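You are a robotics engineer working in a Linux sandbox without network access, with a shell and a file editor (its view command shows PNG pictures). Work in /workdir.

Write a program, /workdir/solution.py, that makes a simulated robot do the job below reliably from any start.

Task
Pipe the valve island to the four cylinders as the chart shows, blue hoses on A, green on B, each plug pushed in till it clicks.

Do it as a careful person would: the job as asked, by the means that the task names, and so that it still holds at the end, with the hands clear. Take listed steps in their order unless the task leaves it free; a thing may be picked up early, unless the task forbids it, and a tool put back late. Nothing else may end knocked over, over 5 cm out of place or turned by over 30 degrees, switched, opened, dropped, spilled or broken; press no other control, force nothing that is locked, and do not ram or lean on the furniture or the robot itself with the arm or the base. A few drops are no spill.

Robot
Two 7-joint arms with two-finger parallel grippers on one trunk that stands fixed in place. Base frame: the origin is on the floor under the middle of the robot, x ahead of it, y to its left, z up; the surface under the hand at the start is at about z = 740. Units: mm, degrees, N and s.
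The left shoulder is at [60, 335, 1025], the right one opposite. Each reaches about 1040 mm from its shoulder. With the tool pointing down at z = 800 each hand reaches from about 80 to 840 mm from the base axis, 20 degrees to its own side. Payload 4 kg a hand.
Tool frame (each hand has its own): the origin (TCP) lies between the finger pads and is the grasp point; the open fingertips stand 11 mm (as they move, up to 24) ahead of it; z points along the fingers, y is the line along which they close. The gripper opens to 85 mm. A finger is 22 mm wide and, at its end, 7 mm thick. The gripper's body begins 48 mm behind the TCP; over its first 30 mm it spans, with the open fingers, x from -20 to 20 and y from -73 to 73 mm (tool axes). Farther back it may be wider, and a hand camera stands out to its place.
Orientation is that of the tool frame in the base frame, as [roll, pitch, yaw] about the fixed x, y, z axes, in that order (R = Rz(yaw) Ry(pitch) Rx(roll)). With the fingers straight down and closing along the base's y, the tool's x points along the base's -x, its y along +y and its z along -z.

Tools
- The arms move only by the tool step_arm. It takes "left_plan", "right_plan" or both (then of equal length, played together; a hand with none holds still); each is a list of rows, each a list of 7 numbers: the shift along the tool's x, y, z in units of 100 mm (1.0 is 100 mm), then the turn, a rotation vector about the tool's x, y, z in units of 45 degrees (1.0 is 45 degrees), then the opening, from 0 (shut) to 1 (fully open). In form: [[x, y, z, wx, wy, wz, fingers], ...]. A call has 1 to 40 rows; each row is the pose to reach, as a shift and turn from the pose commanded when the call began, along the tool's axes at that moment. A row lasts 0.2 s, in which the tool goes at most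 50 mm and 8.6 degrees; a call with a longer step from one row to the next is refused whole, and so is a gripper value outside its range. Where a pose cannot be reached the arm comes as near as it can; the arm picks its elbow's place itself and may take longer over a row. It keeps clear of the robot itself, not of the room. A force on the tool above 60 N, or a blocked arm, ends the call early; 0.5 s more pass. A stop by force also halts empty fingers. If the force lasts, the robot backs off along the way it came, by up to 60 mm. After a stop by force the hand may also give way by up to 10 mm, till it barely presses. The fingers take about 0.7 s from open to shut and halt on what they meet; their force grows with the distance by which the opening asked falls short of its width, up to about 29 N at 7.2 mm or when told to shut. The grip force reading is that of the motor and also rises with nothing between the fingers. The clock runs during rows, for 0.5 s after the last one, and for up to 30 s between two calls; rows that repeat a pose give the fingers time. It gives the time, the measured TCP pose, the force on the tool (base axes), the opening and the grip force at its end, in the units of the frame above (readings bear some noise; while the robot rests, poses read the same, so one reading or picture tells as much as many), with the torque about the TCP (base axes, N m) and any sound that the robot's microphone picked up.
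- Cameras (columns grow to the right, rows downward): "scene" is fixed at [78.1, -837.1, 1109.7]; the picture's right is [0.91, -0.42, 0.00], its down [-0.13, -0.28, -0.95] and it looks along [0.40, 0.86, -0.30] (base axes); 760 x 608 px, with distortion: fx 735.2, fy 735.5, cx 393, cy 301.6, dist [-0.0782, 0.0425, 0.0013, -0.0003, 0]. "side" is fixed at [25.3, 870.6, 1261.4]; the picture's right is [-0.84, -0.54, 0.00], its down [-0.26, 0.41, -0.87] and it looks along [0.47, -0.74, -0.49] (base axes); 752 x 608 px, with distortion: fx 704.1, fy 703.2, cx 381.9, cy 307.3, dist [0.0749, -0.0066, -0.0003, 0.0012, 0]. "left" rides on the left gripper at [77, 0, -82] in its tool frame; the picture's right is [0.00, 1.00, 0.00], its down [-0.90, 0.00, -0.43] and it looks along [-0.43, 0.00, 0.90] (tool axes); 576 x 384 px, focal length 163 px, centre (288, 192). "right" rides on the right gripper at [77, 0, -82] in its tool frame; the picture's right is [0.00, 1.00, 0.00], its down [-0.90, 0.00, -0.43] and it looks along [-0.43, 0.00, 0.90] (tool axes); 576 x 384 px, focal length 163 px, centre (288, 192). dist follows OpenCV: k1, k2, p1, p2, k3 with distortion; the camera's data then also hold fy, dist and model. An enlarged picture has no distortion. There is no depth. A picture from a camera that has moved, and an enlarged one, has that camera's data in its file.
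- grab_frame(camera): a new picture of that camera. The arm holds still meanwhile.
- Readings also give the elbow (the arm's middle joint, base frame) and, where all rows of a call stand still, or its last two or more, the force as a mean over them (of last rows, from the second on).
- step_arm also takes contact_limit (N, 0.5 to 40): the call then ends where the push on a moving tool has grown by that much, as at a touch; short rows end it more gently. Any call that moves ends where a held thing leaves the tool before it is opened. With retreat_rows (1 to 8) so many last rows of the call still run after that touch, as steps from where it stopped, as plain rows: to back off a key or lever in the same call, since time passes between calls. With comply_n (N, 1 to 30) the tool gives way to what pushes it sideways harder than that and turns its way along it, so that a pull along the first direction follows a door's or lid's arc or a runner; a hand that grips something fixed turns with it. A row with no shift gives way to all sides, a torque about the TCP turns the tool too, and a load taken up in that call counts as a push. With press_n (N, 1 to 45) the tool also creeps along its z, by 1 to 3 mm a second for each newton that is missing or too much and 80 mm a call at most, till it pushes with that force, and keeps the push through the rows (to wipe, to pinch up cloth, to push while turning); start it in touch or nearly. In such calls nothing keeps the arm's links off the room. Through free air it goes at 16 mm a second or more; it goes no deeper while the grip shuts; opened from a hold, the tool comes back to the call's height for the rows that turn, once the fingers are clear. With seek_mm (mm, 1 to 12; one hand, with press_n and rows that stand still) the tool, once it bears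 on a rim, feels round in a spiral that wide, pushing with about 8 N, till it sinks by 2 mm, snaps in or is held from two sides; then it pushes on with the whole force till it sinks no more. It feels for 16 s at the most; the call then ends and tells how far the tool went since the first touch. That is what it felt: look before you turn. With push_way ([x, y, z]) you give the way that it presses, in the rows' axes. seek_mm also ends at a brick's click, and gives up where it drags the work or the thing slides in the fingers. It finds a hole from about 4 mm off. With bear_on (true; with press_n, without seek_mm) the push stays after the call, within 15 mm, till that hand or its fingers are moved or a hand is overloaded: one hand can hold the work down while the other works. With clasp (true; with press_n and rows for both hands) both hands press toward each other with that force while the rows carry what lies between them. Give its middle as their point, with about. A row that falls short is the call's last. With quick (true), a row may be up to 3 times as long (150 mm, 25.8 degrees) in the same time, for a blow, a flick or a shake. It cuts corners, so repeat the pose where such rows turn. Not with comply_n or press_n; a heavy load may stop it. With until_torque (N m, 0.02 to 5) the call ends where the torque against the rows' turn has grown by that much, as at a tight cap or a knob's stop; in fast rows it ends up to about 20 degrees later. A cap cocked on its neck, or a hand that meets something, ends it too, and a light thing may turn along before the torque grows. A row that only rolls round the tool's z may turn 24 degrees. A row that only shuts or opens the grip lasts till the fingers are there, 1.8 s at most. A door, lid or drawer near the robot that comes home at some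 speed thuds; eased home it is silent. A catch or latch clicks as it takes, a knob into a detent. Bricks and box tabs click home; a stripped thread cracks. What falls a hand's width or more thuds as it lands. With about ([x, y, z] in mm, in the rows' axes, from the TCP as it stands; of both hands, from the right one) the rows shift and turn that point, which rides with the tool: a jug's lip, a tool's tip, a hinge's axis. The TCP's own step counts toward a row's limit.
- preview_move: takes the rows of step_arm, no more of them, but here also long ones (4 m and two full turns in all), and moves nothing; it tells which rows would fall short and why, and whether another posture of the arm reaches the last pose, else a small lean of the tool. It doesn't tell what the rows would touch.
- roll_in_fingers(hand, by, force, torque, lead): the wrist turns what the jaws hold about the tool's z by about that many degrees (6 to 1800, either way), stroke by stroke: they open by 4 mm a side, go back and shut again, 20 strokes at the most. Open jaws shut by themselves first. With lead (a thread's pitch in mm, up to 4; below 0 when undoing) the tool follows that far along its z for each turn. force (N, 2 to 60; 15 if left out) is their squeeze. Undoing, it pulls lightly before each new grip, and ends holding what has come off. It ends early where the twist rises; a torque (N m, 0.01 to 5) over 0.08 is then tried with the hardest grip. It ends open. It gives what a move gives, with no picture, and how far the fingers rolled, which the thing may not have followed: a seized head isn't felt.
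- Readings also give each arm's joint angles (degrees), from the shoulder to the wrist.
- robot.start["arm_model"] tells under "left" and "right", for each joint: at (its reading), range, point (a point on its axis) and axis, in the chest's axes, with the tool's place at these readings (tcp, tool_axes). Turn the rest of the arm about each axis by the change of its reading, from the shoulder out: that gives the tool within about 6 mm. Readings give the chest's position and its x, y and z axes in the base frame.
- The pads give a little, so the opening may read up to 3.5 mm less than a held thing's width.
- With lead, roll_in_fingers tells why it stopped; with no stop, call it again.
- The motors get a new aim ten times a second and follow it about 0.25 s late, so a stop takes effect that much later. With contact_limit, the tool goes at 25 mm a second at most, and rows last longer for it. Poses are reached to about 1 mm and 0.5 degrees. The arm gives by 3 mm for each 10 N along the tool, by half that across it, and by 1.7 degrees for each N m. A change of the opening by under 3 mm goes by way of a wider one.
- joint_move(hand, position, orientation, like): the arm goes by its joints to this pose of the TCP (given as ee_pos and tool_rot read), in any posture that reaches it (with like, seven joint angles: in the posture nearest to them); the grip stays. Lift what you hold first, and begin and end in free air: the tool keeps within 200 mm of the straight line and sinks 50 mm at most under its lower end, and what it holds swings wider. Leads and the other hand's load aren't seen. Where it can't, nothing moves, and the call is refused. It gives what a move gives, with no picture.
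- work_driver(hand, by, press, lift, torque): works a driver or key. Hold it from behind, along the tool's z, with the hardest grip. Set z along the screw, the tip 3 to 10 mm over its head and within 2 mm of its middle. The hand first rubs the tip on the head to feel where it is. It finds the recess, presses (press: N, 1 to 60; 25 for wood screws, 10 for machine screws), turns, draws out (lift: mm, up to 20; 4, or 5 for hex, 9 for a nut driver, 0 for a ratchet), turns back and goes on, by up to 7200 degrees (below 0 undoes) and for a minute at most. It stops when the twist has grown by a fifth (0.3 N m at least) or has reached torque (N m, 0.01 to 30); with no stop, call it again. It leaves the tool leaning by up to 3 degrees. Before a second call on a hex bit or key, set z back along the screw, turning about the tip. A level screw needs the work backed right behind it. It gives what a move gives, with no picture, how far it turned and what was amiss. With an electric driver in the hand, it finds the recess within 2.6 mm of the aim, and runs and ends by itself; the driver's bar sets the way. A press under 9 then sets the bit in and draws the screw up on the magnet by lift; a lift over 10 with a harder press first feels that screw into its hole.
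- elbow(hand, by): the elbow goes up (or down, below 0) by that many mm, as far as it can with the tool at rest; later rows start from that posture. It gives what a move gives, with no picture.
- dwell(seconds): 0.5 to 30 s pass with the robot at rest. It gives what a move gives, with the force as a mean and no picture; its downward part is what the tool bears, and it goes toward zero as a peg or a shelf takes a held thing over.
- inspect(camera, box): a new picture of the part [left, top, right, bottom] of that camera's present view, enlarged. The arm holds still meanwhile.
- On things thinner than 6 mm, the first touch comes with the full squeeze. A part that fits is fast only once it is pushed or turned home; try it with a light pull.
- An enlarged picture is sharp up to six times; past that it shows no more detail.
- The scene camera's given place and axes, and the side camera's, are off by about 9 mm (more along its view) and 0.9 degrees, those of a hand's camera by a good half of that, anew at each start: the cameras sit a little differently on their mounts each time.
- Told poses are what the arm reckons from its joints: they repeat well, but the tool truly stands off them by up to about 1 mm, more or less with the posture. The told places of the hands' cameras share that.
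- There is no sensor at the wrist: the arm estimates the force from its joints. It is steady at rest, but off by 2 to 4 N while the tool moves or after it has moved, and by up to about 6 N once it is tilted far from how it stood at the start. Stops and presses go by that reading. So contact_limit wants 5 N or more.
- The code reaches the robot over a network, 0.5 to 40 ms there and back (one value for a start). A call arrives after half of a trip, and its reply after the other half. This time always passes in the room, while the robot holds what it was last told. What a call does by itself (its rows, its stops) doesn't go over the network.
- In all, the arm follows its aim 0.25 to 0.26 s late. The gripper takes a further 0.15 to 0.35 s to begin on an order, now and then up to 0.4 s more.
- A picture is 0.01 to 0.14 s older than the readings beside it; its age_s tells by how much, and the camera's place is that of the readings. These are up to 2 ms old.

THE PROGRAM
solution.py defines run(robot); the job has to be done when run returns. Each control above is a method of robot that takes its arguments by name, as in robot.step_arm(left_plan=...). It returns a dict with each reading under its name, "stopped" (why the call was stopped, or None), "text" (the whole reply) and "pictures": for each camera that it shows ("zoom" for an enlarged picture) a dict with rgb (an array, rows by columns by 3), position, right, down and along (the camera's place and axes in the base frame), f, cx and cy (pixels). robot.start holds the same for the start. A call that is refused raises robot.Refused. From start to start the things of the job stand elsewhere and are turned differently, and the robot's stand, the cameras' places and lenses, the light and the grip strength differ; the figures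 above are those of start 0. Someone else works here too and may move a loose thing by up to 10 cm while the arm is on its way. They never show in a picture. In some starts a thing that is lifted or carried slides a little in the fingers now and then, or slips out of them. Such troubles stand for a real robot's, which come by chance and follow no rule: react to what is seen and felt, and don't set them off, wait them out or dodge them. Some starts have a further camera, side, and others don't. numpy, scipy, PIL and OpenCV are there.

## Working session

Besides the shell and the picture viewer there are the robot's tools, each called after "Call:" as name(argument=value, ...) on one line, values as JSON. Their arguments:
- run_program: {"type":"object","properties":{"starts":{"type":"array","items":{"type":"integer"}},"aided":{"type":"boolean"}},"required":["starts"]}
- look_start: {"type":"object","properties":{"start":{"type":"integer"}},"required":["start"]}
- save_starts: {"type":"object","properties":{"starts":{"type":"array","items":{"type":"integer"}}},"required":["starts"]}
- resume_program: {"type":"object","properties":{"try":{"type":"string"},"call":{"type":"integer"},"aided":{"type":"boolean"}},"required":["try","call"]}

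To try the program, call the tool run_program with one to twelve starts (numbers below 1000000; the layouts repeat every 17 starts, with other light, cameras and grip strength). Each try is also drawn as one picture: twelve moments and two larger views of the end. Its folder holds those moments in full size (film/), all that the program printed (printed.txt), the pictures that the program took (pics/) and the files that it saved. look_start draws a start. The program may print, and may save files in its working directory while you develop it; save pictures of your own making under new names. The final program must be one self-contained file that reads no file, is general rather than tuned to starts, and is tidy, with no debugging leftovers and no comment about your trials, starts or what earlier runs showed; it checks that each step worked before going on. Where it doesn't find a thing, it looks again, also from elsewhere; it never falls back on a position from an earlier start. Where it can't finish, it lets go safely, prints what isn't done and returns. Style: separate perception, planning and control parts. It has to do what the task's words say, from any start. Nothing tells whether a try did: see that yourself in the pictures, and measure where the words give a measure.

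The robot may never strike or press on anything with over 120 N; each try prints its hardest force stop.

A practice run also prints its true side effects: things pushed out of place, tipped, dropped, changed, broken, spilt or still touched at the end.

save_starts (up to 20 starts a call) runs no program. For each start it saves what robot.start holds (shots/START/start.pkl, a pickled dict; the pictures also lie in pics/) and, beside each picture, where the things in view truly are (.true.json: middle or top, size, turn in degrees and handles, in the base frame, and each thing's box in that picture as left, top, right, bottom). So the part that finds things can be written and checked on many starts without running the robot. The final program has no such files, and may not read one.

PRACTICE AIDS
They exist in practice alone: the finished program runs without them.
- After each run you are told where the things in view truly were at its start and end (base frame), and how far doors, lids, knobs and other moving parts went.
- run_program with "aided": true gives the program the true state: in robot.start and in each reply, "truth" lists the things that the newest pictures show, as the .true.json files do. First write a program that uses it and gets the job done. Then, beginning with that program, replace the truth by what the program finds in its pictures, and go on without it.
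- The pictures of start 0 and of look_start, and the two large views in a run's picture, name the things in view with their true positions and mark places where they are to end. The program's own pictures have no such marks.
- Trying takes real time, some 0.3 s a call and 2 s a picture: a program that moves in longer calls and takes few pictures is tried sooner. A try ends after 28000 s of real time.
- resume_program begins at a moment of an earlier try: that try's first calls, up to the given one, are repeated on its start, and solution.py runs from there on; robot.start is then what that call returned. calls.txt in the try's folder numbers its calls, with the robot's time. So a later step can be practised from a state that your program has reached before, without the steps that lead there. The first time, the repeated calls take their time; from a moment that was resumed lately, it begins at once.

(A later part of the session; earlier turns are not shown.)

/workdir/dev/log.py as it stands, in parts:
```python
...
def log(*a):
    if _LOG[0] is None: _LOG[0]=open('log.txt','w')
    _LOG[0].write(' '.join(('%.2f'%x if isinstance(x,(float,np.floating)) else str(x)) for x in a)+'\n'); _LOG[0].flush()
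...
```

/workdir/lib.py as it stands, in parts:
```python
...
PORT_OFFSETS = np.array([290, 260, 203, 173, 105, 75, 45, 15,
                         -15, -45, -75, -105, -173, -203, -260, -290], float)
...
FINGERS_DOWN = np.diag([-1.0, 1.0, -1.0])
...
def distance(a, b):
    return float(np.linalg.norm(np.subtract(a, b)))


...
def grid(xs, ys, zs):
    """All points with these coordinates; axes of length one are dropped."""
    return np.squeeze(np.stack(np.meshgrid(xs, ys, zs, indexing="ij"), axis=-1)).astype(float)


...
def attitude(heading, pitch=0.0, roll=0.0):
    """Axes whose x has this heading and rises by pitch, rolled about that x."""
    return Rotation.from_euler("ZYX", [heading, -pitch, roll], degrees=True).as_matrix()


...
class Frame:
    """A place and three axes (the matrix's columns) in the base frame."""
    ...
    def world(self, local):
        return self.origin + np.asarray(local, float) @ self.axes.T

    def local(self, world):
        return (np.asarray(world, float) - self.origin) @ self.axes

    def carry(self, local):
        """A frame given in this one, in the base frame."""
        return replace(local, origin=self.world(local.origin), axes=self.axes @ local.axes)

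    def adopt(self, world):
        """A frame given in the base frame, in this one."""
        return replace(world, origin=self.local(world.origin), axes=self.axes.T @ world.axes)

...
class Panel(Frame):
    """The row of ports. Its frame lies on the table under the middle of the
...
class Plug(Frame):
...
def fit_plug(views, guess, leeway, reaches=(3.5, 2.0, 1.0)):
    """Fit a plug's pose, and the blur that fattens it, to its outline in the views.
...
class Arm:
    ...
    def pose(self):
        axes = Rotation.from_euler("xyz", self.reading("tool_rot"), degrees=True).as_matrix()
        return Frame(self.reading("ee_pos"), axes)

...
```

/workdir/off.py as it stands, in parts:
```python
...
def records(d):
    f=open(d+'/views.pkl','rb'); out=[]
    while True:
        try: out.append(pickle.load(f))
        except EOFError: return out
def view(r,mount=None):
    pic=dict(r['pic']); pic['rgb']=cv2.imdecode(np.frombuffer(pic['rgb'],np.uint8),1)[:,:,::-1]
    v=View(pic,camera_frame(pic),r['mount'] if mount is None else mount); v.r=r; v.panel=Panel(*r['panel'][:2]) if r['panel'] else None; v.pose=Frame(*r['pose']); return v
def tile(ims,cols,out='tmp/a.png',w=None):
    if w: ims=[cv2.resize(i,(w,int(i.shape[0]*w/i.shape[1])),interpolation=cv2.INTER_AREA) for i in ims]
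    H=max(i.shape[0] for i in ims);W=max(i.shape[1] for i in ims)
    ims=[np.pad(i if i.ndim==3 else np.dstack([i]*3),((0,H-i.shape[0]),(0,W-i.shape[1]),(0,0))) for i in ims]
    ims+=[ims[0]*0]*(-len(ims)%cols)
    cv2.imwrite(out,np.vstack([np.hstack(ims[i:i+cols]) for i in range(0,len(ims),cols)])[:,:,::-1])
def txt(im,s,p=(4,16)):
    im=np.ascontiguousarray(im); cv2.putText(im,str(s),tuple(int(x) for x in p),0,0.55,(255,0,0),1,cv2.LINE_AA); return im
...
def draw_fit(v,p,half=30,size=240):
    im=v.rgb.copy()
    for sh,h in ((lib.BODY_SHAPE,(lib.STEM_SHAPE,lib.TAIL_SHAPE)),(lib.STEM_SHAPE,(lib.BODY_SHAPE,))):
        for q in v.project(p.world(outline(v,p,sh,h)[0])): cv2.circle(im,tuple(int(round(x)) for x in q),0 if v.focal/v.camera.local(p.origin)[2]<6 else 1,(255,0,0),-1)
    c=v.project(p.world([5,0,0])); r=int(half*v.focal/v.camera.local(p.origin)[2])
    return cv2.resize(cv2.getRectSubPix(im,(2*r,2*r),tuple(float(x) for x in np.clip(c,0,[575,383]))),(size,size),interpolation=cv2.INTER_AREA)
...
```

View /workdir/tmp/a.png

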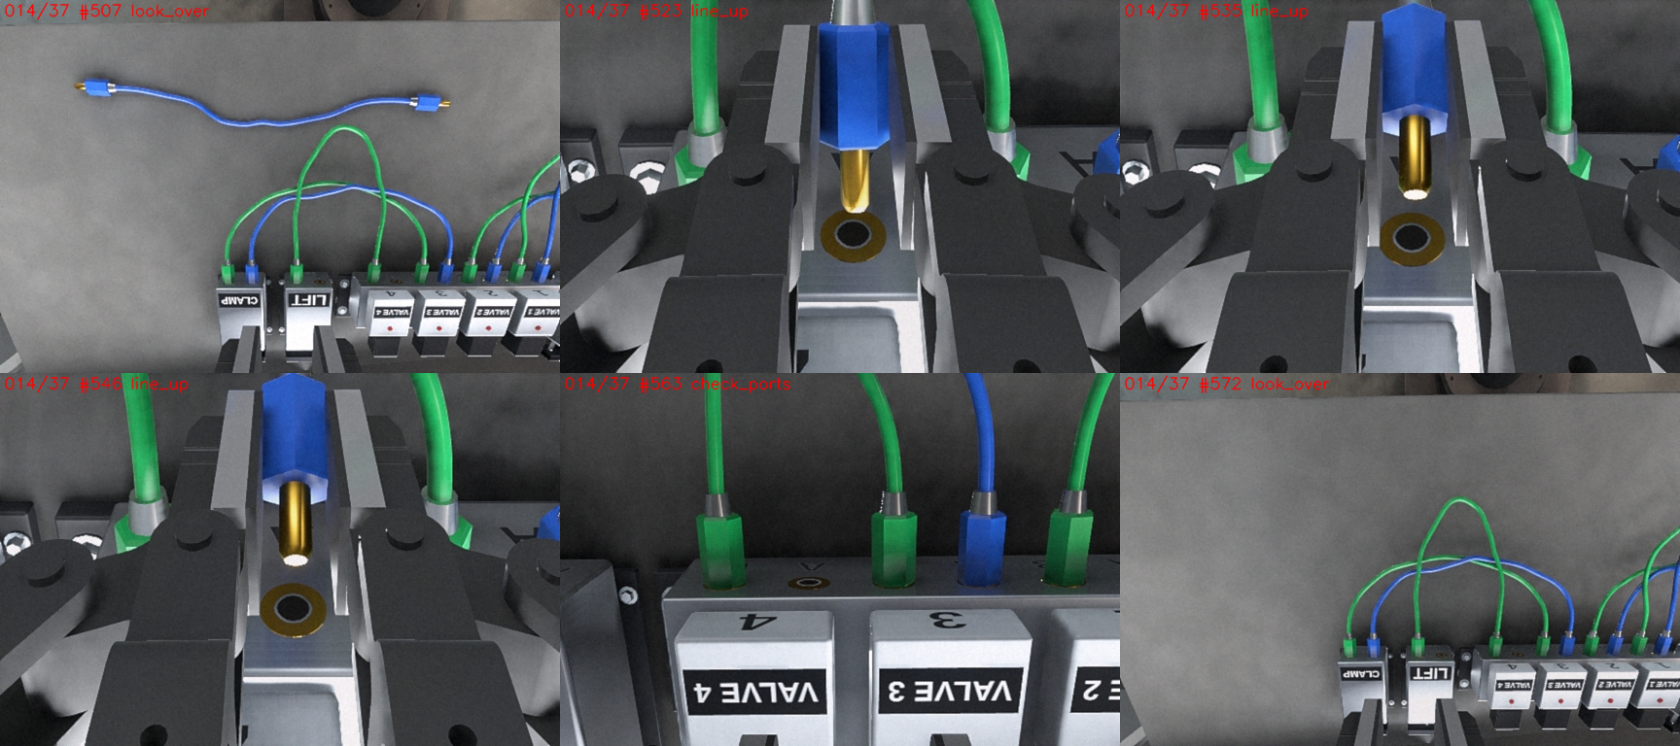

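```bash
cd /workdir; cat src/d_hose.py; cat off.py
```

```text
# ---- Plugs ---------------------------------------------------------------------

@dataclass(eq=False)
class Handle(Frame):
    """A place to pinch a hose: a plug's body or a stretch of tube, with x along it."""
    colour: str
    radius: float


@dataclass(eq=False)
class Plug(Frame):
    colour: str
    tube: np.ndarray = None                 # the hose's middle line, from this plug on
    mate: "Plug" = None                     # the loose plug on the hose's other end
    seen: bool = True                       # false if only its hose tells where it is

    @property
    def handle(self):
        return Handle(self.world([-GRIP_SETBACK, 0, 0]), self.axes, self.colour, BODY_RADIUS)


def presence(view, name, points):
    """From 0 to 1: does the picture show this colour at these points?"""
    return ramp(view.tint_at(name, points), 0.1, 0.26)


def any_hose(view, points):
    return np.max([presence(view, name, points) for name in (*COLOURS, "brass")], axis=0)


def plug_likeness(view, colour, middles, headings):
    """How well level plugs with these middles and headings match the picture."""
    ahead, aside = level(headings)[:, None], level(headings + 90.0)[:, None]

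    def seen(name, xs, ys):
        spots = grid(xs, ys, 0).reshape(-1, 3)
        return presence(view, name, middles[:, None] + spots[:, :1] * ahead + spots[:, 1:2] * aside).mean(axis=1)

    body = seen(colour, np.linspace(-10, 10, 5), [-5, 0, 5])
    stem = seen("brass", [16, 19, 22, 24], 0)
    beside = 2 * seen(colour, [-10, 0, 10], [-10, 10]) + seen(colour, [-15.5, 15.5], [-6, 0, 6])
    return body * (0.55 + 0.45 * stem) - 0.1 * beside, body, stem


def find_plugs(view, z):
    """The plugs in a view, taken to lie level at this height."""
    scale = view.focal / (view.camera.origin[2] - z)
    mask = cv2.dilate((view.tints["brass"] > 0.15).astype(np.uint8), np.ones((2, 2)))
    _, _, stats, centres = cv2.connectedComponentsWithStats(mask)
    stems = view.at_height(centres[1:][stats[1:, 4] > 12.0 * scale ** 2], z)
    found = []
    for stem, colour in itertools.product(stems[:80], COLOURS):
        tries = grid(np.arange(0, 360, 10), [16, 19, 22], [-1.5, 1.5]).reshape(-1, 3)
        for _ in range(2):
            headings = tries[:, 0]
            middles = stem - tries[:, 1:2] * level(headings) + tries[:, 2:] * level(headings + 90.0)
            scores, bodies, tips = plug_likeness(view, colour, middles, headings)
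            best = np.argmax(scores)
            if bodies[best] < 0.45:
                break
            tries = tries[best] + grid(np.arange(-12, 13, 3), np.arange(-4, 5), np.arange(-3, 4)).reshape(-1, 3)
        if scores[best] > 0.56 and bodies[best] > 0.66 and tips[best] > 0.3:
            top = scores > scores[best] - 0.015
            found.append((scores[best], Plug(middles[top].mean(axis=0), attitude(headings[top].mean()), colour)))
    plugs = []
    for _, plug in sorted(found, key=lambda item: -item[0]):
        if all(distance(plug.origin, other.origin) > 10.0 and
               distance(plug.world([19, 0, 0]), other.world([19, 0, 0])) > 6.0 for other in plugs):
            plugs.append(plug)
    return plugs


def lathe(stations, corners):
    angles = np.arange(corners) * 2.0 * np.pi / corners
    return np.array([[x, r * np.cos(a), r * np.sin(a)] for x, r in stations for a in angles])


BODY_SHAPE = lathe([(-BODY_HALF, 6.7), (1.0 - BODY_HALF, 7.75), (BODY_HALF, 7.75)], 6)
STEM_SHAPE = lathe([(BODY_HALF, STEM_RADIUS), (TIP - 1.5, STEM_RADIUS), (TIP, 2.1)], 16)
TAIL_SHAPE = lathe([(-BODY_HALF, 4.7), (-TAIL, 3.7), (-TAIL - 8.0, TUBE_RADIUS)], 8)


def outline(view, plug, shape, hiders):
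    """Points (in the plug's frame) on a shape's silhouette, and their normals in the picture."""
    pixels = view.project(plug.world(shape)).astype(np.float32)
    hull = cv2.convexHull(pixels, returnPoints=False).ravel()
    loop = np.append(hull, hull[0])
    sides = np.diff(pixels[loop], axis=0)
    run = np.r_[0.0, np.cumsum(np.linalg.norm(sides, axis=1))]
    stops = (np.arange(60) + 0.5) / 60 * run[-1]
    points = np.column_stack([np.interp(stops, run, shape[loop, axis]) for axis in range(3)])
    normals = unit(sides[np.searchsorted(run, stops) - 1][:, ::-1] * [1.0, -1.0])
    spots = view.project(plug.world(points))
    normals *= np.sign(np.sum(normals * (spots - pixels.mean(axis=0)), axis=1, keepdims=True))
    hulls = [cv2.convexHull(view.project(plug.world(hider)).astype(np.float32)) for hider in hiders]
    free = [all(cv2.pointPolygonTest(other, spot.tolist(), True) < -1.5 for other in hulls) for spot in spots]
    return points[free], normals[free]


def find_edges(view, plug, reach):
    """Where the picture shows the plug's outline, within reach mm of where it should.

    Gives the points on the plug, their pixels, their normals in mm to a pixel, and
    the shares of the body's and the stem's outline that were found.
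    """
    scale = view.focal / view.camera.local(plug.origin)[2]
    band = max(int(0.9 * scale), 2)
    steps = np.arange(-int(reach * scale) - band - 2, int(reach * scale) + band + 3)
    parts, shares = [], []
    for name, shape, hiders in ((plug.colour, BODY_SHAPE, (STEM_SHAPE, TAIL_SHAPE)),
                                ("brass", STEM_SHAPE, (BODY_SHAPE,))):
        points, normals = outline(view, plug, shape, hiders)
        spots = view.project(plug.world(points))
        tint = sample(view.tints[name], spots[:, None] + steps[:, None] * normals[:, None])
        inside = 0.75 * ramp(tint, 0.06, 0.28) + 0.5 * tint
        drop = ndimage.correlate1d(inside, np.r_[np.ones(band), 0, -np.ones(band)] / band, axis=1)
        drop *= np.where(np.abs(steps) <= reach * scale, 1.0 - 0.3 * np.abs(steps) / (reach * scale), 0.0)
        rough = steps[np.argmax(drop, axis=1)]
        slope = np.maximum(-np.gradient(tint, axis=1), 0.0) ** 2 * (np.abs(steps - rough[:, None]) <= 3)
        shifts = slope @ steps / (slope.sum(axis=1) + 1e-9)
        good = drop.max(axis=1) > 0.3
        parts.append((points[good], (spots + shifts[:, None] * normals)[good], normals[good] / scale))
        shares.append(good.sum() / max(len(good), 8))
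    return (*map(np.concatenate, zip(*parts)), shares)


def fit_plug(views, guess, leeway, reaches=(3.5, 2.0, 1.0)):
    """Fit a plug's pose, and the blur that fattens it, to its outline in the views.

    The leeway tells how far it may be from the guess, along and about its own axes.
    Gives the plug and the share of its outline that the worst view confirms.
    """
    def posed(x):
        return guess.carry(replace(guess, origin=x[:3], axes=from_rotvec(x[3:6])))

    def residuals(x, edges):
        plug = posed(x)
        misses = [np.sum((view.project(plug.world(points)) - pixels) * normals, axis=1)
                  for view, (points, pixels, normals, _) in zip(views, edges)]
        misses = (np.concatenate(misses) + x[6]) / 0.35
        return np.r_[0.6 * np.sign(misses) * np.sqrt(np.log1p(misses ** 2)), x / np.r_[leeway, 0.25]]

    x = np.zeros(7)
    for reach in reaches:
        edges = [find_edges(view, posed(x), reach) for view in views]
        x = least_squares(residuals, x, args=(edges,), method="lm", xtol=1e-3, ftol=1e-4).x
    return posed(x), min(float(np.mean(find_edges(view, posed(x), 0.5)[3])) for view in views)


def find_again(view, plug, earlier):
    """The plug of an earlier view, at whatever height it lies, in this view; or None."""
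    pixel = earlier.project(plug.origin)
    for rise in (0.0, 14.0, 28.0, 44.0, 60.0, 80.0):
        place = earlier.at_height(pixel, plug.origin[2] + rise)
        same = [other for other in find_plugs(view, place[2]) if other.colour == plug.colour
                and distance(other.origin, place) < 10.0 and abs(wrap(other.heading - plug.heading)) < 30.0]
        if same:
            return replace(plug, origin=same[0].origin, axes=same[0].axes)
    return None


def measure_plug(above, behind, plug, table_z):
    """A plug's exact pose from two close views, or None if they do not agree."""
    heights = np.arange(max(plug.origin[2] - 24.0, table_z + BODY_FLAT), plug.origin[2] + 24.0, 1.5)
    places = np.array([above.at_height(above.project(plug.origin), z) for z in heights])
    scores = plug_likeness(behind, plug.colour, places, np.full(len(places), plug.heading))[0]
    plug = replace(plug, origin=places[scores > scores.max() - 0.03].mean(axis=0))
    plug, _ = fit_plug([above, behind], plug, [4, 4, 4, 8, 8, 8])
    if min(fit_plug([view], plug, [1, 1, 0.1, 4, 2, 1], (1.5,))[1] for view in (above, behind)) < 0.4:
        return None
    if plug.origin[2] < table_z + BODY_FLAT + 2.5 and abs(plug.pitch) < 4.0:
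        flat = replace(plug, origin=np.r_[plug.origin[:2], table_z + BODY_FLAT], axes=attitude(plug.heading))
        plug, _ = fit_plug([above], flat, [3, 3, 0.01, 0.1, 0.1, 5], (1.5, 1.0))
    return plug


def measure_held(view, plug):
    """Where the plug now sits between the fingers, or None if it does not show."""
    found, quality = fit_plug([view], plug, [0.8, 0.8, 0.6, 15, 1.5, 1.0])
    if quality < 0.6 or distance(found.world([TIP, 0, 0]), plug.world([TIP, 0, 0])) > 2.0:
        for slide in (0.0, -7.0, 7.0):
            other, other_quality = fit_plug([view], plug.advanced(slide), [5, 0.8, 2, 15, 8, 2], (5, 3.5, 2, 1))
            if other_quality > quality - 0.03 + 0.01 * abs(slide):
                found, quality = other, other_quality
    return found if quality > 0.3 else None


def standing_out(view, panel, port):
    """How far the plug in a port stands out from home, or None if no plug shows there."""
    home = seated_plug(panel, port)
    fits = [fit_plug([view], home.advanced(-out), [3, 1, 0.3, 20, 2, 2]) for out in (0.0, 5.0, 10.0)]
    plug, quality = max(fits, key=lambda fit: fit[1] + 0.01 * home.local(fit[0].origin)[0])
    return -float(home.local(plug.origin)[0]) if quality > 0.2 else None


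# ---- Tubes ---------------------------------------------------------------------

def trace_tube(view, plug, others, table_z):
    """Follow a hose from a plug's tail by a beam search over smooth lines.

    Gives the line that fits best, as far as it shows, and for each of the other
    plugs that a line of the hose's length reaches, that line's cost and the line.
    """
    stride, turns = 7.0, np.arange(-20.0, 21.0, 4.0)
    points, headings = plug.world([[-TAIL, 0, 0]] * 3), plug.heading + np.array([174.0, 180.0, 186.0])
    lines, costs = points[:, None], np.zeros(3)
    floor, links, stumps = table_z + TUBE_RADIUS + 1.0, {}, []
    for length in np.arange(stride, TUBE_LENGTH + 40.0, stride):
        parents = np.repeat(np.arange(len(costs)), len(turns))
        turn = np.tile(turns, len(costs))
        headings = headings[parents] + turn
        points = points[parents] + stride * level(headings)
        points[:, 2] = floor + (plug.origin[2] - floor) * (1.0 - ramp(length, 30.0, 190.0))
        spots = points[:, None] + np.array([-1.5, 0.0, 1.5])[:, None] * level(headings + 90.0)[:, None]
        seen = {colour: presence(view, colour, spots).mean(axis=1) for colour in COLOURS}
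        gap = 1.0 - np.maximum(seen[plug.colour], 0.65 * np.minimum(sum(seen.values()), 1.0))
        costs = costs[parents] + 2.0 * gap + (turn / 16.0) ** 2
        order = np.argsort(costs)
        cells = np.floor(np.column_stack([points[:, :2] / 2.0, headings % 360 / 8.0])) @ [1e6, 1e2, 1.0]
        keep = order[np.sort(np.unique(cells[order], return_index=True)[1])][:500]
        points, headings, costs = points[keep], headings[keep], costs[keep]
        lines = np.concatenate([lines[parents[keep]], points[:, None]], axis=1)
        if length < TUBE_LENGTH:
            stumps.append((costs[0] - 0.1 * length, lines[0]))
        for other in others if length > TUBE_LENGTH - 50.0 else ():
            total = (costs + (np.linalg.norm((points - other.world([-TAIL, 0, 0]))[:, :2], axis=1) / 4.0) ** 2
                     + (wrap(headings - other.heading) / 20.0) ** 2 + ((length - TUBE_LENGTH) / 12.0) ** 2)
            if total.min() < links.get(other, (60.0,))[0]:
                links[other] = (float(total.min()), lines[np.argmin(total)])
    return min(stumps, key=lambda stump: stump[0])[1], links


def find_tube(view, guess):
    """The stretch of tube nearest to a guess of it, or None."""
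    tries = grid(np.arange(-12.0, 12.1, 0.5), np.arange(-24.0, 25.0, 2.0), 0).reshape(-1, 3)
    frames = [replace(guess, origin=guess.world([0, aside, 0]), axes=attitude(guess.heading + turn))
              for aside, turn, _ in tries]
    spots = grid(np.linspace(-12, 12, 9), [-2.5, 0, 2.5, -6.5, -4.5, 4.5, 6.5], 0)
    seen = presence(view, guess.colour, np.array([frame.world(spots) for frame in frames])).mean(axis=1)
    scores = seen[:, :3].mean(axis=1) - 0.7 * seen[:, 3:].mean(axis=1) - 0.015 * np.abs(tries[:, 0])
    return frames[np.argmax(scores)] if scores.max() > 0.45 else None


def pair_up(plugs, links):
    """The cheapest way to pair plugs by their traced links: its cost and the pairs."""
    if not plugs:
        return 0.0, []
    first, rest = plugs[0], plugs[1:]
    cost, pairs = pair_up(rest, links)
    best = (cost + 20.0, pairs)
    for other in rest:
        if other in links[first]:
            cost, pairs = pair_up([plug for plug in rest if plug is not other], links)
            if cost + links[first][other][0] < best[0]:
                best = (cost + links[first][other][0], pairs + [(first, other)])
    return best


class Scene:
    """The loose plugs in a view from above, with their hoses traced."""

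    def __init__(self, view, panel, seated=(), links=()):
        self.view, self.panel, self.seated = view, panel, set(seated)
        self.bows = [link for link in links if self.seated.issuperset(link)]
        table_z = panel.origin[2]
        fixed = [view.at_height(view.project(seated_plug(panel, port).origin), table_z + BODY_FLAT)
                 for port in seated]
        self.plugs = [plug for plug in find_plugs(view, table_z + BODY_FLAT)
                      if not any(distance(plug.origin, spot) < 12.0 and abs(wrap(plug.heading - panel.heading)) < 50.0
                                 for spot in fixed)]
        self.links = {}
        for plug in self.plugs:
            others = [other for other in self.coloured(plug.colour) if other is not plug]
            plug.tube, self.links[plug] = trace_tube(view, plug, others, table_z)
        for colour in COLOURS:
            for one, other in pair_up(self.coloured(colour), self.links)[1]:
                one.mate, other.mate = other, one
                one.tube = self.links[one][other][1]
                other.tube = one.tube[::-1]

    def coloured(self, colour):
        return [plug for plug in self.plugs if plug.colour == colour]

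    def free_ends(self, port, before):
        """(cost, plug) for the plugs that may end the hose in this port, likeliest first.

        A plug that lies as it did before the hose was moved is hardly its end.
        """
        start = seated_plug(self.panel, port)
        plugs = self.coloured(start.colour)
        _, links = trace_tube(self.view, start, plugs, self.panel.origin[2])
        ranked = []
        for plug, (cost, line) in links.items():
            cost += pair_up([other for other in plugs if other is not plug], self.links)[0]
            cost -= pair_up(plugs, self.links)[0]
            if any(distance(plug.origin, old.origin) < 3.0 and abs(wrap(plug.heading - old.heading)) < 7.0
                   for old in (before.coloured(plug.colour) if before else ())):
                cost += 16.0
            ranked.append((cost, replace(plug, tube=line[::-1], mate=None)))
        return sorted(ranked, key=lambda item: item[0])

    def hidden_end(self, plug):
        """A stand-in for the unseen plug beyond the place where this plug's hose goes out of sight."""
        line = trace_tube(self.view, plug, [], self.panel.origin[2])[0][::-1]
        missing = TUBE_LENGTH - np.linalg.norm(np.diff(line, axis=0), axis=1).sum()
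        end = Plug(line[0], attitude(heading_of(line[0] - line[:7][-1])), plug.colour, line,
                   plug if plug in self.plugs else None, False)
        return end.advanced(TAIL + min(missing, 100.0))

    def room(self, but=None):
        """A function that tells how far points lie from every hose but that of one plug."""
        step, corner = 2.0, np.array([-320.0, -680.0])
        table = self.panel.world(grid(np.arange(corner[0], 160.0, step), np.arange(corner[1], 680.0, step), 5.0))
        taken = any_hose(self.view, table) > 0.5
        if but is not None:
            ends = [plug.world(grid(np.arange(-TAIL, TIP, 4.0), [-4, 4], 0)).reshape(-1, 3)
                    for plug in (but, but.mate) if plug is not None]
            taken[taken] = cKDTree(np.vstack([but.tube, *ends])[:, :2]).query(table[taken][:, :2])[0] > 8.5
            taken |= presence(self.view, OTHER_COLOUR[but.colour], table) > 0.5
        free = ndimage.distance_transform_edt(~taken & self.view.shows(table)) * step
        return lambda points: sample(free.T, (self.panel.local(points)[..., :2] - corner) / step)


def seated_plug(panel, port):
    return Plug(panel.mouth(port).world([-BODY_HALF, 0, 0]), panel.axes, COLOURS[port % 2])


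import pickle,glob,sys,time
from lib import *
import lib
np.set_printoptions(precision=1,suppress=True,linewidth=220)
def records(d):
    f=open(d+'/views.pkl','rb'); out=[]
    while True:
        try: out.append(pickle.load(f))
        except EOFError: return out
def view(r,mount=None):
    pic=dict(r['pic']); pic['rgb']=cv2.imdecode(np.frombuffer(pic['rgb'],np.uint8),1)[:,:,::-1]
    v=View(pic,camera_frame(pic),r['mount'] if mount is None else mount); v.r=r; v.panel=Panel(*r['panel'][:2]) if r['panel'] else None; v.pose=Frame(*r['pose']); return v
def tile(ims,cols,out='tmp/a.png',w=None):
    if w: ims=[cv2.resize(i,(w,int(i.shape[0]*w/i.shape[1])),interpolation=cv2.INTER_AREA) for i in ims]
    H=max(i.shape[0] for i in ims);W=max(i.shape[1] for i in ims)
    ims=[np.pad(i if i.ndim==3 else np.dstack([i]*3),((0,H-i.shape[0]),(0,W-i.shape[1]),(0,0))) for i in ims]
    ims+=[ims[0]*0]*(-len(ims)%cols)
    cv2.imwrite(out,np.vstack([np.hstack(ims[i:i+cols]) for i in range(0,len(ims),cols)])[:,:,::-1])
def txt(im,s,p=(4,16)):
    im=np.ascontiguousarray(im); cv2.putText(im,str(s),tuple(int(x) for x in p),0,0.55,(255,0,0),1,cv2.LINE_AA); return im
def draw_scene(v,sc,k=1):
    im=cv2.resize(v.rgb,None,fx=k,fy=k); P=lambda x:np.round((v.project(x)+.5)*k-.5).astype(np.int32)
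    for i,p in enumerate(sc.plugs):
        cv2.polylines(im,[P(p.world([[-12,8,0],[12,8,0],[26,0,0],[12,-8,0],[-12,-8,0]]))],True,(255,0,0),1)
        if p.tube is not None: cv2.polylines(im,[P(p.tube)],False,[(255,255,0),(255,0,255),(255,255,255),(0,0,0),(255,128,0)][i%5] if p.mate else (255,0,0),1)
    return im
def draw_fit(v,p,half=30,size=240):
    im=v.rgb.copy()
    for sh,h in ((lib.BODY_SHAPE,(lib.STEM_SHAPE,lib.TAIL_SHAPE)),(lib.STEM_SHAPE,(lib.BODY_SHAPE,))):
        for q in v.project(p.world(outline(v,p,sh,h)[0])): cv2.circle(im,tuple(int(round(x)) for x in q),0 if v.focal/v.camera.local(p.origin)[2]<6 else 1,(255,0,0),-1)
    c=v.project(p.world([5,0,0])); r=int(half*v.focal/v.camera.local(p.origin)[2])
    return cv2.resize(cv2.getRectSubPix(im,(2*r,2*r),tuple(float(x) for x in np.clip(c,0,[575,383]))),(size,size),interpolation=cv2.INTER_AREA)
def draw_shift(im,v,plug,sh):
    P=lambda x:tuple(np.round(v.project(x)).astype(int).tolist())
    if sh is None: return im
    cv2.arrowedLine(im,P(sh.handle.origin),P(sh.goal.origin),(255,0,0),2)
    q=sh.goal.carry(sh.handle.adopt(plug)); cv2.line(im,P(q.world([-19,0,0])),P(q.world([26,0,0])),(255,255,0),3)
    return im
```

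```bash
cd /workdir; cat > t7.py <<'E'
from off import *
R={r['n']:r for r in records('runs/014_start37')}
ims=[]
for n in (519,523,535,546,497,391):
    if n not in R: continue
    v=view(R[n]); col='blue' if n>510 else 'green'
    held=Plug(np.array([-2.7,0,17.5]),FINGERS_DOWN.copy(),col)
    p=v.pose.carry(held)
    f,q=fit_plug([v],p,[0.8,0.8,0.6,15,1.5,1.0])
    print(n,R[n]['who'],'tight',round(q,2),v.pose.adopt(f).origin,round(f.pitch,1))
    ims.append(txt(draw_fit(v,f,size=400),n))
    best=None
    for pit in (0,-15,15,30,45,-30):
        g=p.carry(replace(p,origin=np.zeros(3),axes=attitude(0,pit)))
        f,q=fit_plug([v],g,[5,0.8,2,15,8,2],(5,3.5,2,1))
        print('    ',pit,round(q,2),v.pose.adopt(f).origin,round(f.pitch,1))
        if best is None or q>best[0]: best=(q,f)
    ims.append(draw_fit(v,best[1],size=400))
    T=R[n]['truth']; T=T['things'] if isinstance(T,dict) else T
    for t in T:
        if 'plug' in t['name'] and distance(t.get('middle',t.get('top')),p.origin)<20: print('   truth',t)
tile(ims,4)
E
python3 t7.py
```

```text
519 take_plug tight 0.85 [-2.6 -0.1 17.5] 0.4
     0 0.84 [-2.6 -0.1 17.6] 1.0
     -15 0.85 [-2.3 -0.1 17.1] 0.2
     15 0.84 [-2.8 -0.2 18. ] 1.8
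     30 0.54 [-3.  -0.2 17.9] 30.4
     45 0.5 [-2.8 -0.2 17.3] 47.0
     -30 0.57 [-2.8  0.1 15.9] -14.2Traceback (most recent call last):
  File "/workdir/t7.py", line 21, in <module>
    if 'plug' in t['name'] and distance(t.get('middle',t.get('top')),p.origin)<20: print('   truth',t)
                               ~~~~~~~~^^^^^^^^^^^^^^^^^^^^^^^^^^^^^^^^^^^^^^^
  File "/workdir/lib.py", line 67, in distance
    return float(np.linalg.norm(np.subtract(a, b)))
                                ~~~~~~~~~~~^^^^^^
TypeError: unsupported operand type(s) for -: 'NoneType' and 'float'
```

View /workdir/tmp/a.png

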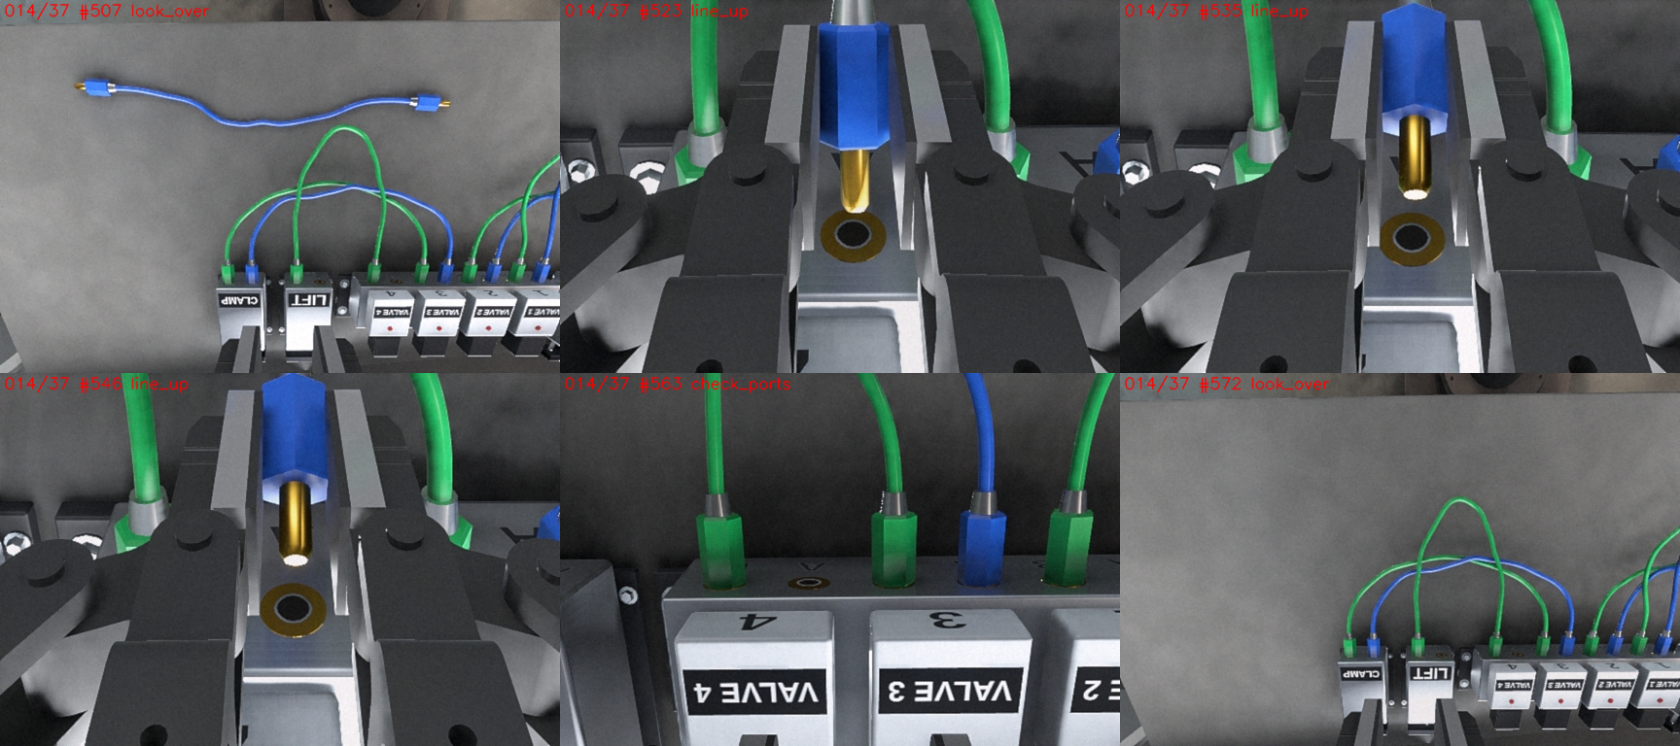

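```bash
cd /workdir; sed -i "s/if 'plug' in t\['name'\] and distance.*/if 'plug' in t['name'] and 'corners' in t and distance(np.mean(t['corners'],0),p.origin)<25: print('   truth',v.pose.local(t['corners']).tolist()[:0],v.pose.local(np.mean(t['corners'],0)))/" t7.py; echo "print([t for t in T if 'plug' in t['name']][0])" >> t7.py; python3 t7.py
```

```text
519 take_plug tight 0.85 [-2.6 -0.1 17.5] 0.4
     0 0.84 [-2.6 -0.1 17.6] 1.0
     -15 0.85 [-2.3 -0.1 17.1] 0.2
     15 0.84 [-2.8 -0.2 18. ] 1.8
     30 0.54 [-3.  -0.2 17.9] 30.4
     45 0.5 [-2.8 -0.2 17.3] 47.0
     -30 0.57 [-2.8  0.1 15.9] -14.2
523 line_up tight 0.64 [-3.5  0.5 17. ] 1.6
     0 0.85 [-0.9  0.5 17.8] 14.0
     -15 0.73 [-0.8  0.5 17.6] 1.1
     15 0.83 [-1.1  0.5 18.3] 28.8
     30 0.83 [-1.3  0.4 18.7] 31.5
     45 0.8 [-1.5  0.3 19.1] 46.1
     -30 0.57 [-1.3  0.7 16.1] -16.5
535 line_up tight 0.75 [-3.3  0.2 17.3] -1.4
     0 0.75 [-3.8  0.3 17.9] -1.4
     -15 0.71 [-3.9  0.4 17.2] -7.7
     15 0.59 [-3.8  0.3 16.9] 17.4
     30 0.66 [-2.5  0.2 18. ] 30.4
     45 0.68 [-2.1  0.2 18.2] 46.2
     -30 0.45 [-7.4  0.3 17.7] -19.0
546 line_up tight 0.71 [-3.2  0.2 17.3] -1.2
     0 0.79 [-2.2  0.2 18.1] -3.2
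     -15 0.69 [-4.   0.5 17.2] -10.1
     15 0.52 [-5.1  0.5 16.9] 14.3
     30 0.6 [-3.   0.5 17.8] 28.1
     45 0.65 [-2.3  0.1 18.1] 46.2
     -30 0.48 [-4.2  0.6 18.4] -17.6
497 line_up tight 0.97 [-3.3  0.1 17.3] 0.3
     0 0.95 [-4.6  0.1 18.4] -0.1
     -15 0.91 [-4.5  0.1 18. ] -1.2
     15 0.75 [-4.2  0.1 18.6] 13.5
     30 0.71 [-3.1 -0.2 19.2] 20.1
     45 0.63 [-4.  -0.2 17.6] 42.0
     -30 0.78 [-4.   0.1 17.5] -9.4
391 line_up tight 0.82 [-2.9  0.3 17.4] -0.0
     0 0.83 [-3.   0.4 17.5] -0.2
     -15 0.83 [-2.8  0.3 17. ] -1.2
     15 0.54 [-3.9  0.2 18.1] 15.8
     30 0.57 [-3.3  0.3 18.6] 20.5
     45 0.46 [-1.6  0.7 19.2] 59.5
     -30 0.67 [-1.3 -0.  14.4] -12.2
{'name': 'blue hose plug', 'centre': [526.0, 194.0, 786.0], 'size': [15.0, 13.0, 45.0], 'yaw': -91.0, 'tilt': 91, 'foot_top_z': [779.0, 793.0]}
```

View /workdir/tmp/a.png

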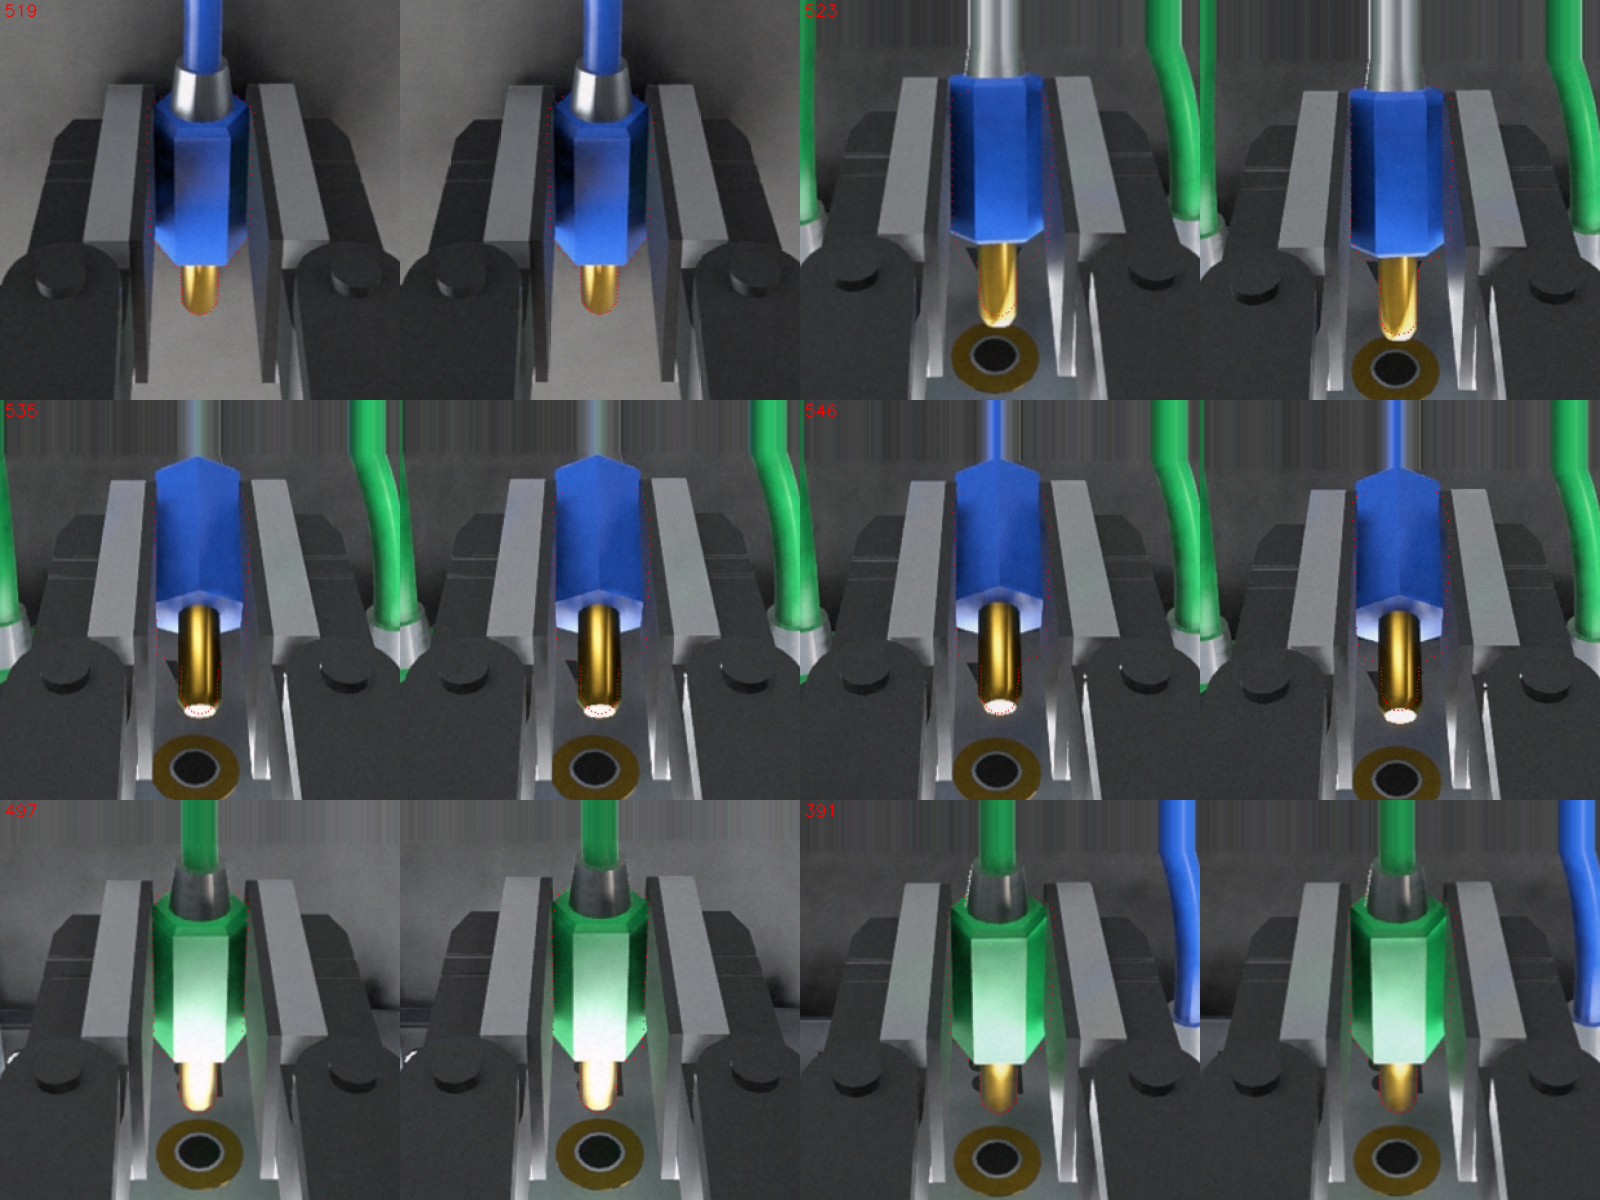

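```bash
cd /workdir; cat > t8.py <<'E'
from off import *
import re
out=[]
for d in sorted(glob.glob('runs/01[0134]_*')):
    R=records(d); take=None
    L=open(d+'/log.txt').read()
    for r in R:
        if r['who'] not in('line_up','take_plug') or not r['truth']: continue
        T=r['truth']; T=T['things'] if isinstance(T,dict) else T
        pose=Frame(*r['pose']); c=pose.world([-6,0,17.5])
        t=[t for t in T if 'plug' in t['name'] and distance(t['centre'],c)<14]
        if r['who']=='take_plug': take=(r,t[0] if t else None); continue
        m=re.search(r'@%d line_up (.*)'%r['n'],L)
        if t:
            t=t[0]; tp=-pose.pitch
            rel=abs(abs(t['tilt']-90)-abs(tp))
            out.append((d,r['n'],t,r,take))
            if abs(t['tilt']-90)>4: print(d[5:],r['n'],'tilt',t['tilt']-90,'tool',round(tp),pose.local(t['centre']),r['width'],m and m.group(1)[:40])
print(len(out)); pickle.dump(out,open('tmp/lineups.pkl','wb'))
E
python3 t8.py
```

```text
011_start11 274 tilt 5 tool -2 [-4.8 -0.9 15.7] 15.2 (b<-4.0 -0.2 17.3 h-179.7 p-2.6>,<0.2 44
011_start11 307 tilt 6 tool 1 [-4.  -0.8 18.1] 14.8 (b<-1.7 -0.2 18.8 h179.5 p0.7>,<-0.5 289
013_start28 347 tilt 9 tool 0 [-5.7 -0.6 15.1] 15.1 (b<-2.9 0.4 17.5 h-179.7 p-1.1>,<0.0 45.
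013_start28 353 tilt 17 tool -1 [-1.2 -0.4 12.8] 14.8 (b<-3.8 0.6 17.0 h-179.6 p-2.0>,<0.0 45.
013_start28 365 tilt 18 tool -2 [-0.5 -0.1 11.7] 14.8 (b<-5.0 0.7 16.2 h-179.5 p-3.7>,<0.0 45.
013_start28 697 tilt 7 tool 0 [-9.3 -0.4 23.7] 13.2 (b<-2.1 -0.1 18.1 h-179.8 p-1.1>,<-0.0 -
013_start32 488 tilt 6 tool 0 [-6.6 -0.6 21.7] 13.9 (b<-2.3 0.1 18.4 h179.9 p0.2>,<-0.1 -74.
014_start37 523 tilt 25 tool 0 [-6.2  0.8 19.9] 15.1 (b<-3.4 0.5 17.0 h-179.4 p-1.7>,<0.1 -75
014_start37 535 tilt 66 tool -2 [-2.3  1.  17.8] 13.3 (b<-3.7 0.3 17.0 h-179.8 p-1.5>,<0.0 -74
014_start37 546 tilt 69 tool -1 [-2.7  1.  17.8] 13.3 (b<-3.7 0.2 17.1 h179.9 p-0.9>,<0.1 -74.
318
```

```bash
cd /workdir; cat > t9.py <<'E'
from off import *
import re
rows=[]
for d in sorted(glob.glob('runs/01[0134]_*')):
    R={r['n']:r for r in records(d)}
    L=open(d+'/log.txt').read().splitlines(); start=None; lo=None
    def hoses(n):
        r=R[n]; T=r['truth']; T=T['things'] if isinstance(T,dict) else T
        P=Panel(*r['panel']); return [(t['name'][0],P.local(t['corners'])[2:]) for t in T if 'air hose' in t['name']]
    pend=None
    for l in L:
        w=l.split()
        if not l.startswith('@') or len(w[0])<2: continue
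        n=int(w[0][1:])
        if w[1]=='look_over':
            if pend:
                port,near,far=pend; pend=None
                for c,E in hoses(n):
                    dd=np.linalg.norm(E-[-29,PORT_OFFSETS[port],46],axis=1)
                    if dd.min()<8: rows.append((d[5:],n,port,near,far,E[1-dd.argmin()])); break
                else: rows.append((d[5:],n,port,near,far,np.full(3,np.nan)))
        if w[1]=='choose_start':
            m=re.search(r'<(\S+) (\S+) .*,(\d+)\)',l); start=None
            if m:
                p=np.array([float(m.group(1)),float(m.group(2))])
                for c,E in hoses(n):
                    dd=np.linalg.norm(E[:,:2]-p,axis=1)
                    if dd.min()<25 and c==w[2][1]: start=(int(m.group(3)),E[dd.argmin()],E[1-dd.argmin()])
        if w[1]=='choose_end': start=None
        if w[1]=='seat' and w[2]=='True' and start: pend=start; start=None
pickle.dump(rows,open('tmp/far.pkl','wb'))
import matplotlib; matplotlib.use('Agg'); import matplotlib.pyplot as plt
plt.figure(figsize=(12,8))
for d,n,port,near,far,after in rows:
    s=np.sign(far[1]-PORT_OFFSETS[port]); y0=PORT_OFFSETS[port]
    if np.isnan(after[0]): plt.plot(s*(far[1]-y0),far[0],'kx'); continue
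    plt.plot([s*(far[1]-y0),s*(after[1]-y0)],[far[0],after[0]],'r' if after[0]<-270 else 'b',lw=.6); plt.plot(s*(far[1]-y0),far[0],'r.' if after[0]<-270 else 'b.')
plt.axis('equal'); plt.grid(); plt.savefig('tmp/a.png',dpi=90,bbox_inches='tight'); print(len(rows),sum(r[5][0]<-270 for r in rows))
E
python3 t9.py
```

```text
Traceback (most recent call last):
  File "/workdir/t9.py", line 32, in <module>
    import matplotlib; matplotlib.use('Agg'); import matplotlib.pyplot as plt
    ^^^^^^^^^^^^^^^^^
ModuleNotFoundError: No module named 'matplotlib'
```

```bash
cd /workdir; python3 - <<'E'
s=open('t9.py').read()
s=s[:s.index('import matplotlib')]+'''
im=np.full((900,1100,3),255,np.uint8); P=lambda y,x:(int(60+2*y),int(-2*x+40))
for x in range(0,-420,-50): cv2.line(im,P(0,x),P(500,x),(220,220,220)); im=txt(im,x,(0,P(0,x)[1]))
for y in range(0,501,100): cv2.line(im,P(y,0),P(y,-420),(220,220,220)); im=txt(im,y,(P(y,0)[0],20))
for d,n,port,near,far,after in rows:
    s=np.sign(far[1]-PORT_OFFSETS[port]); y0=PORT_OFFSETS[port]
    if np.isnan(after[0]): cv2.circle(im,P(s*(far[1]-y0),far[0]),5,(0,0,0),1); continue
    c=(255,0,0) if after[0]<-270 else (0,0,255)
    cv2.line(im,P(s*(far[1]-y0),far[0]),P(s*(after[1]-y0),after[0]),c,1,cv2.LINE_AA); cv2.circle(im,P(s*(far[1]-y0),far[0]),4,c,-1)
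    if after[0]<-250: print(d,n,port,near,far,after)
tile([im],1); print(len(rows),sum(r[5][0]<-270 for r in rows),sum(np.isnan(r[5][0]) for r in rows))
'''
open('t9.py','w').write(s)
E
python3 t9.py
```

```text
011_start3 288 5 [-234.    30.1    6.5] [-255.4  357.1    6.5] [-253.5  302.1    6.5]
109 0 0
```

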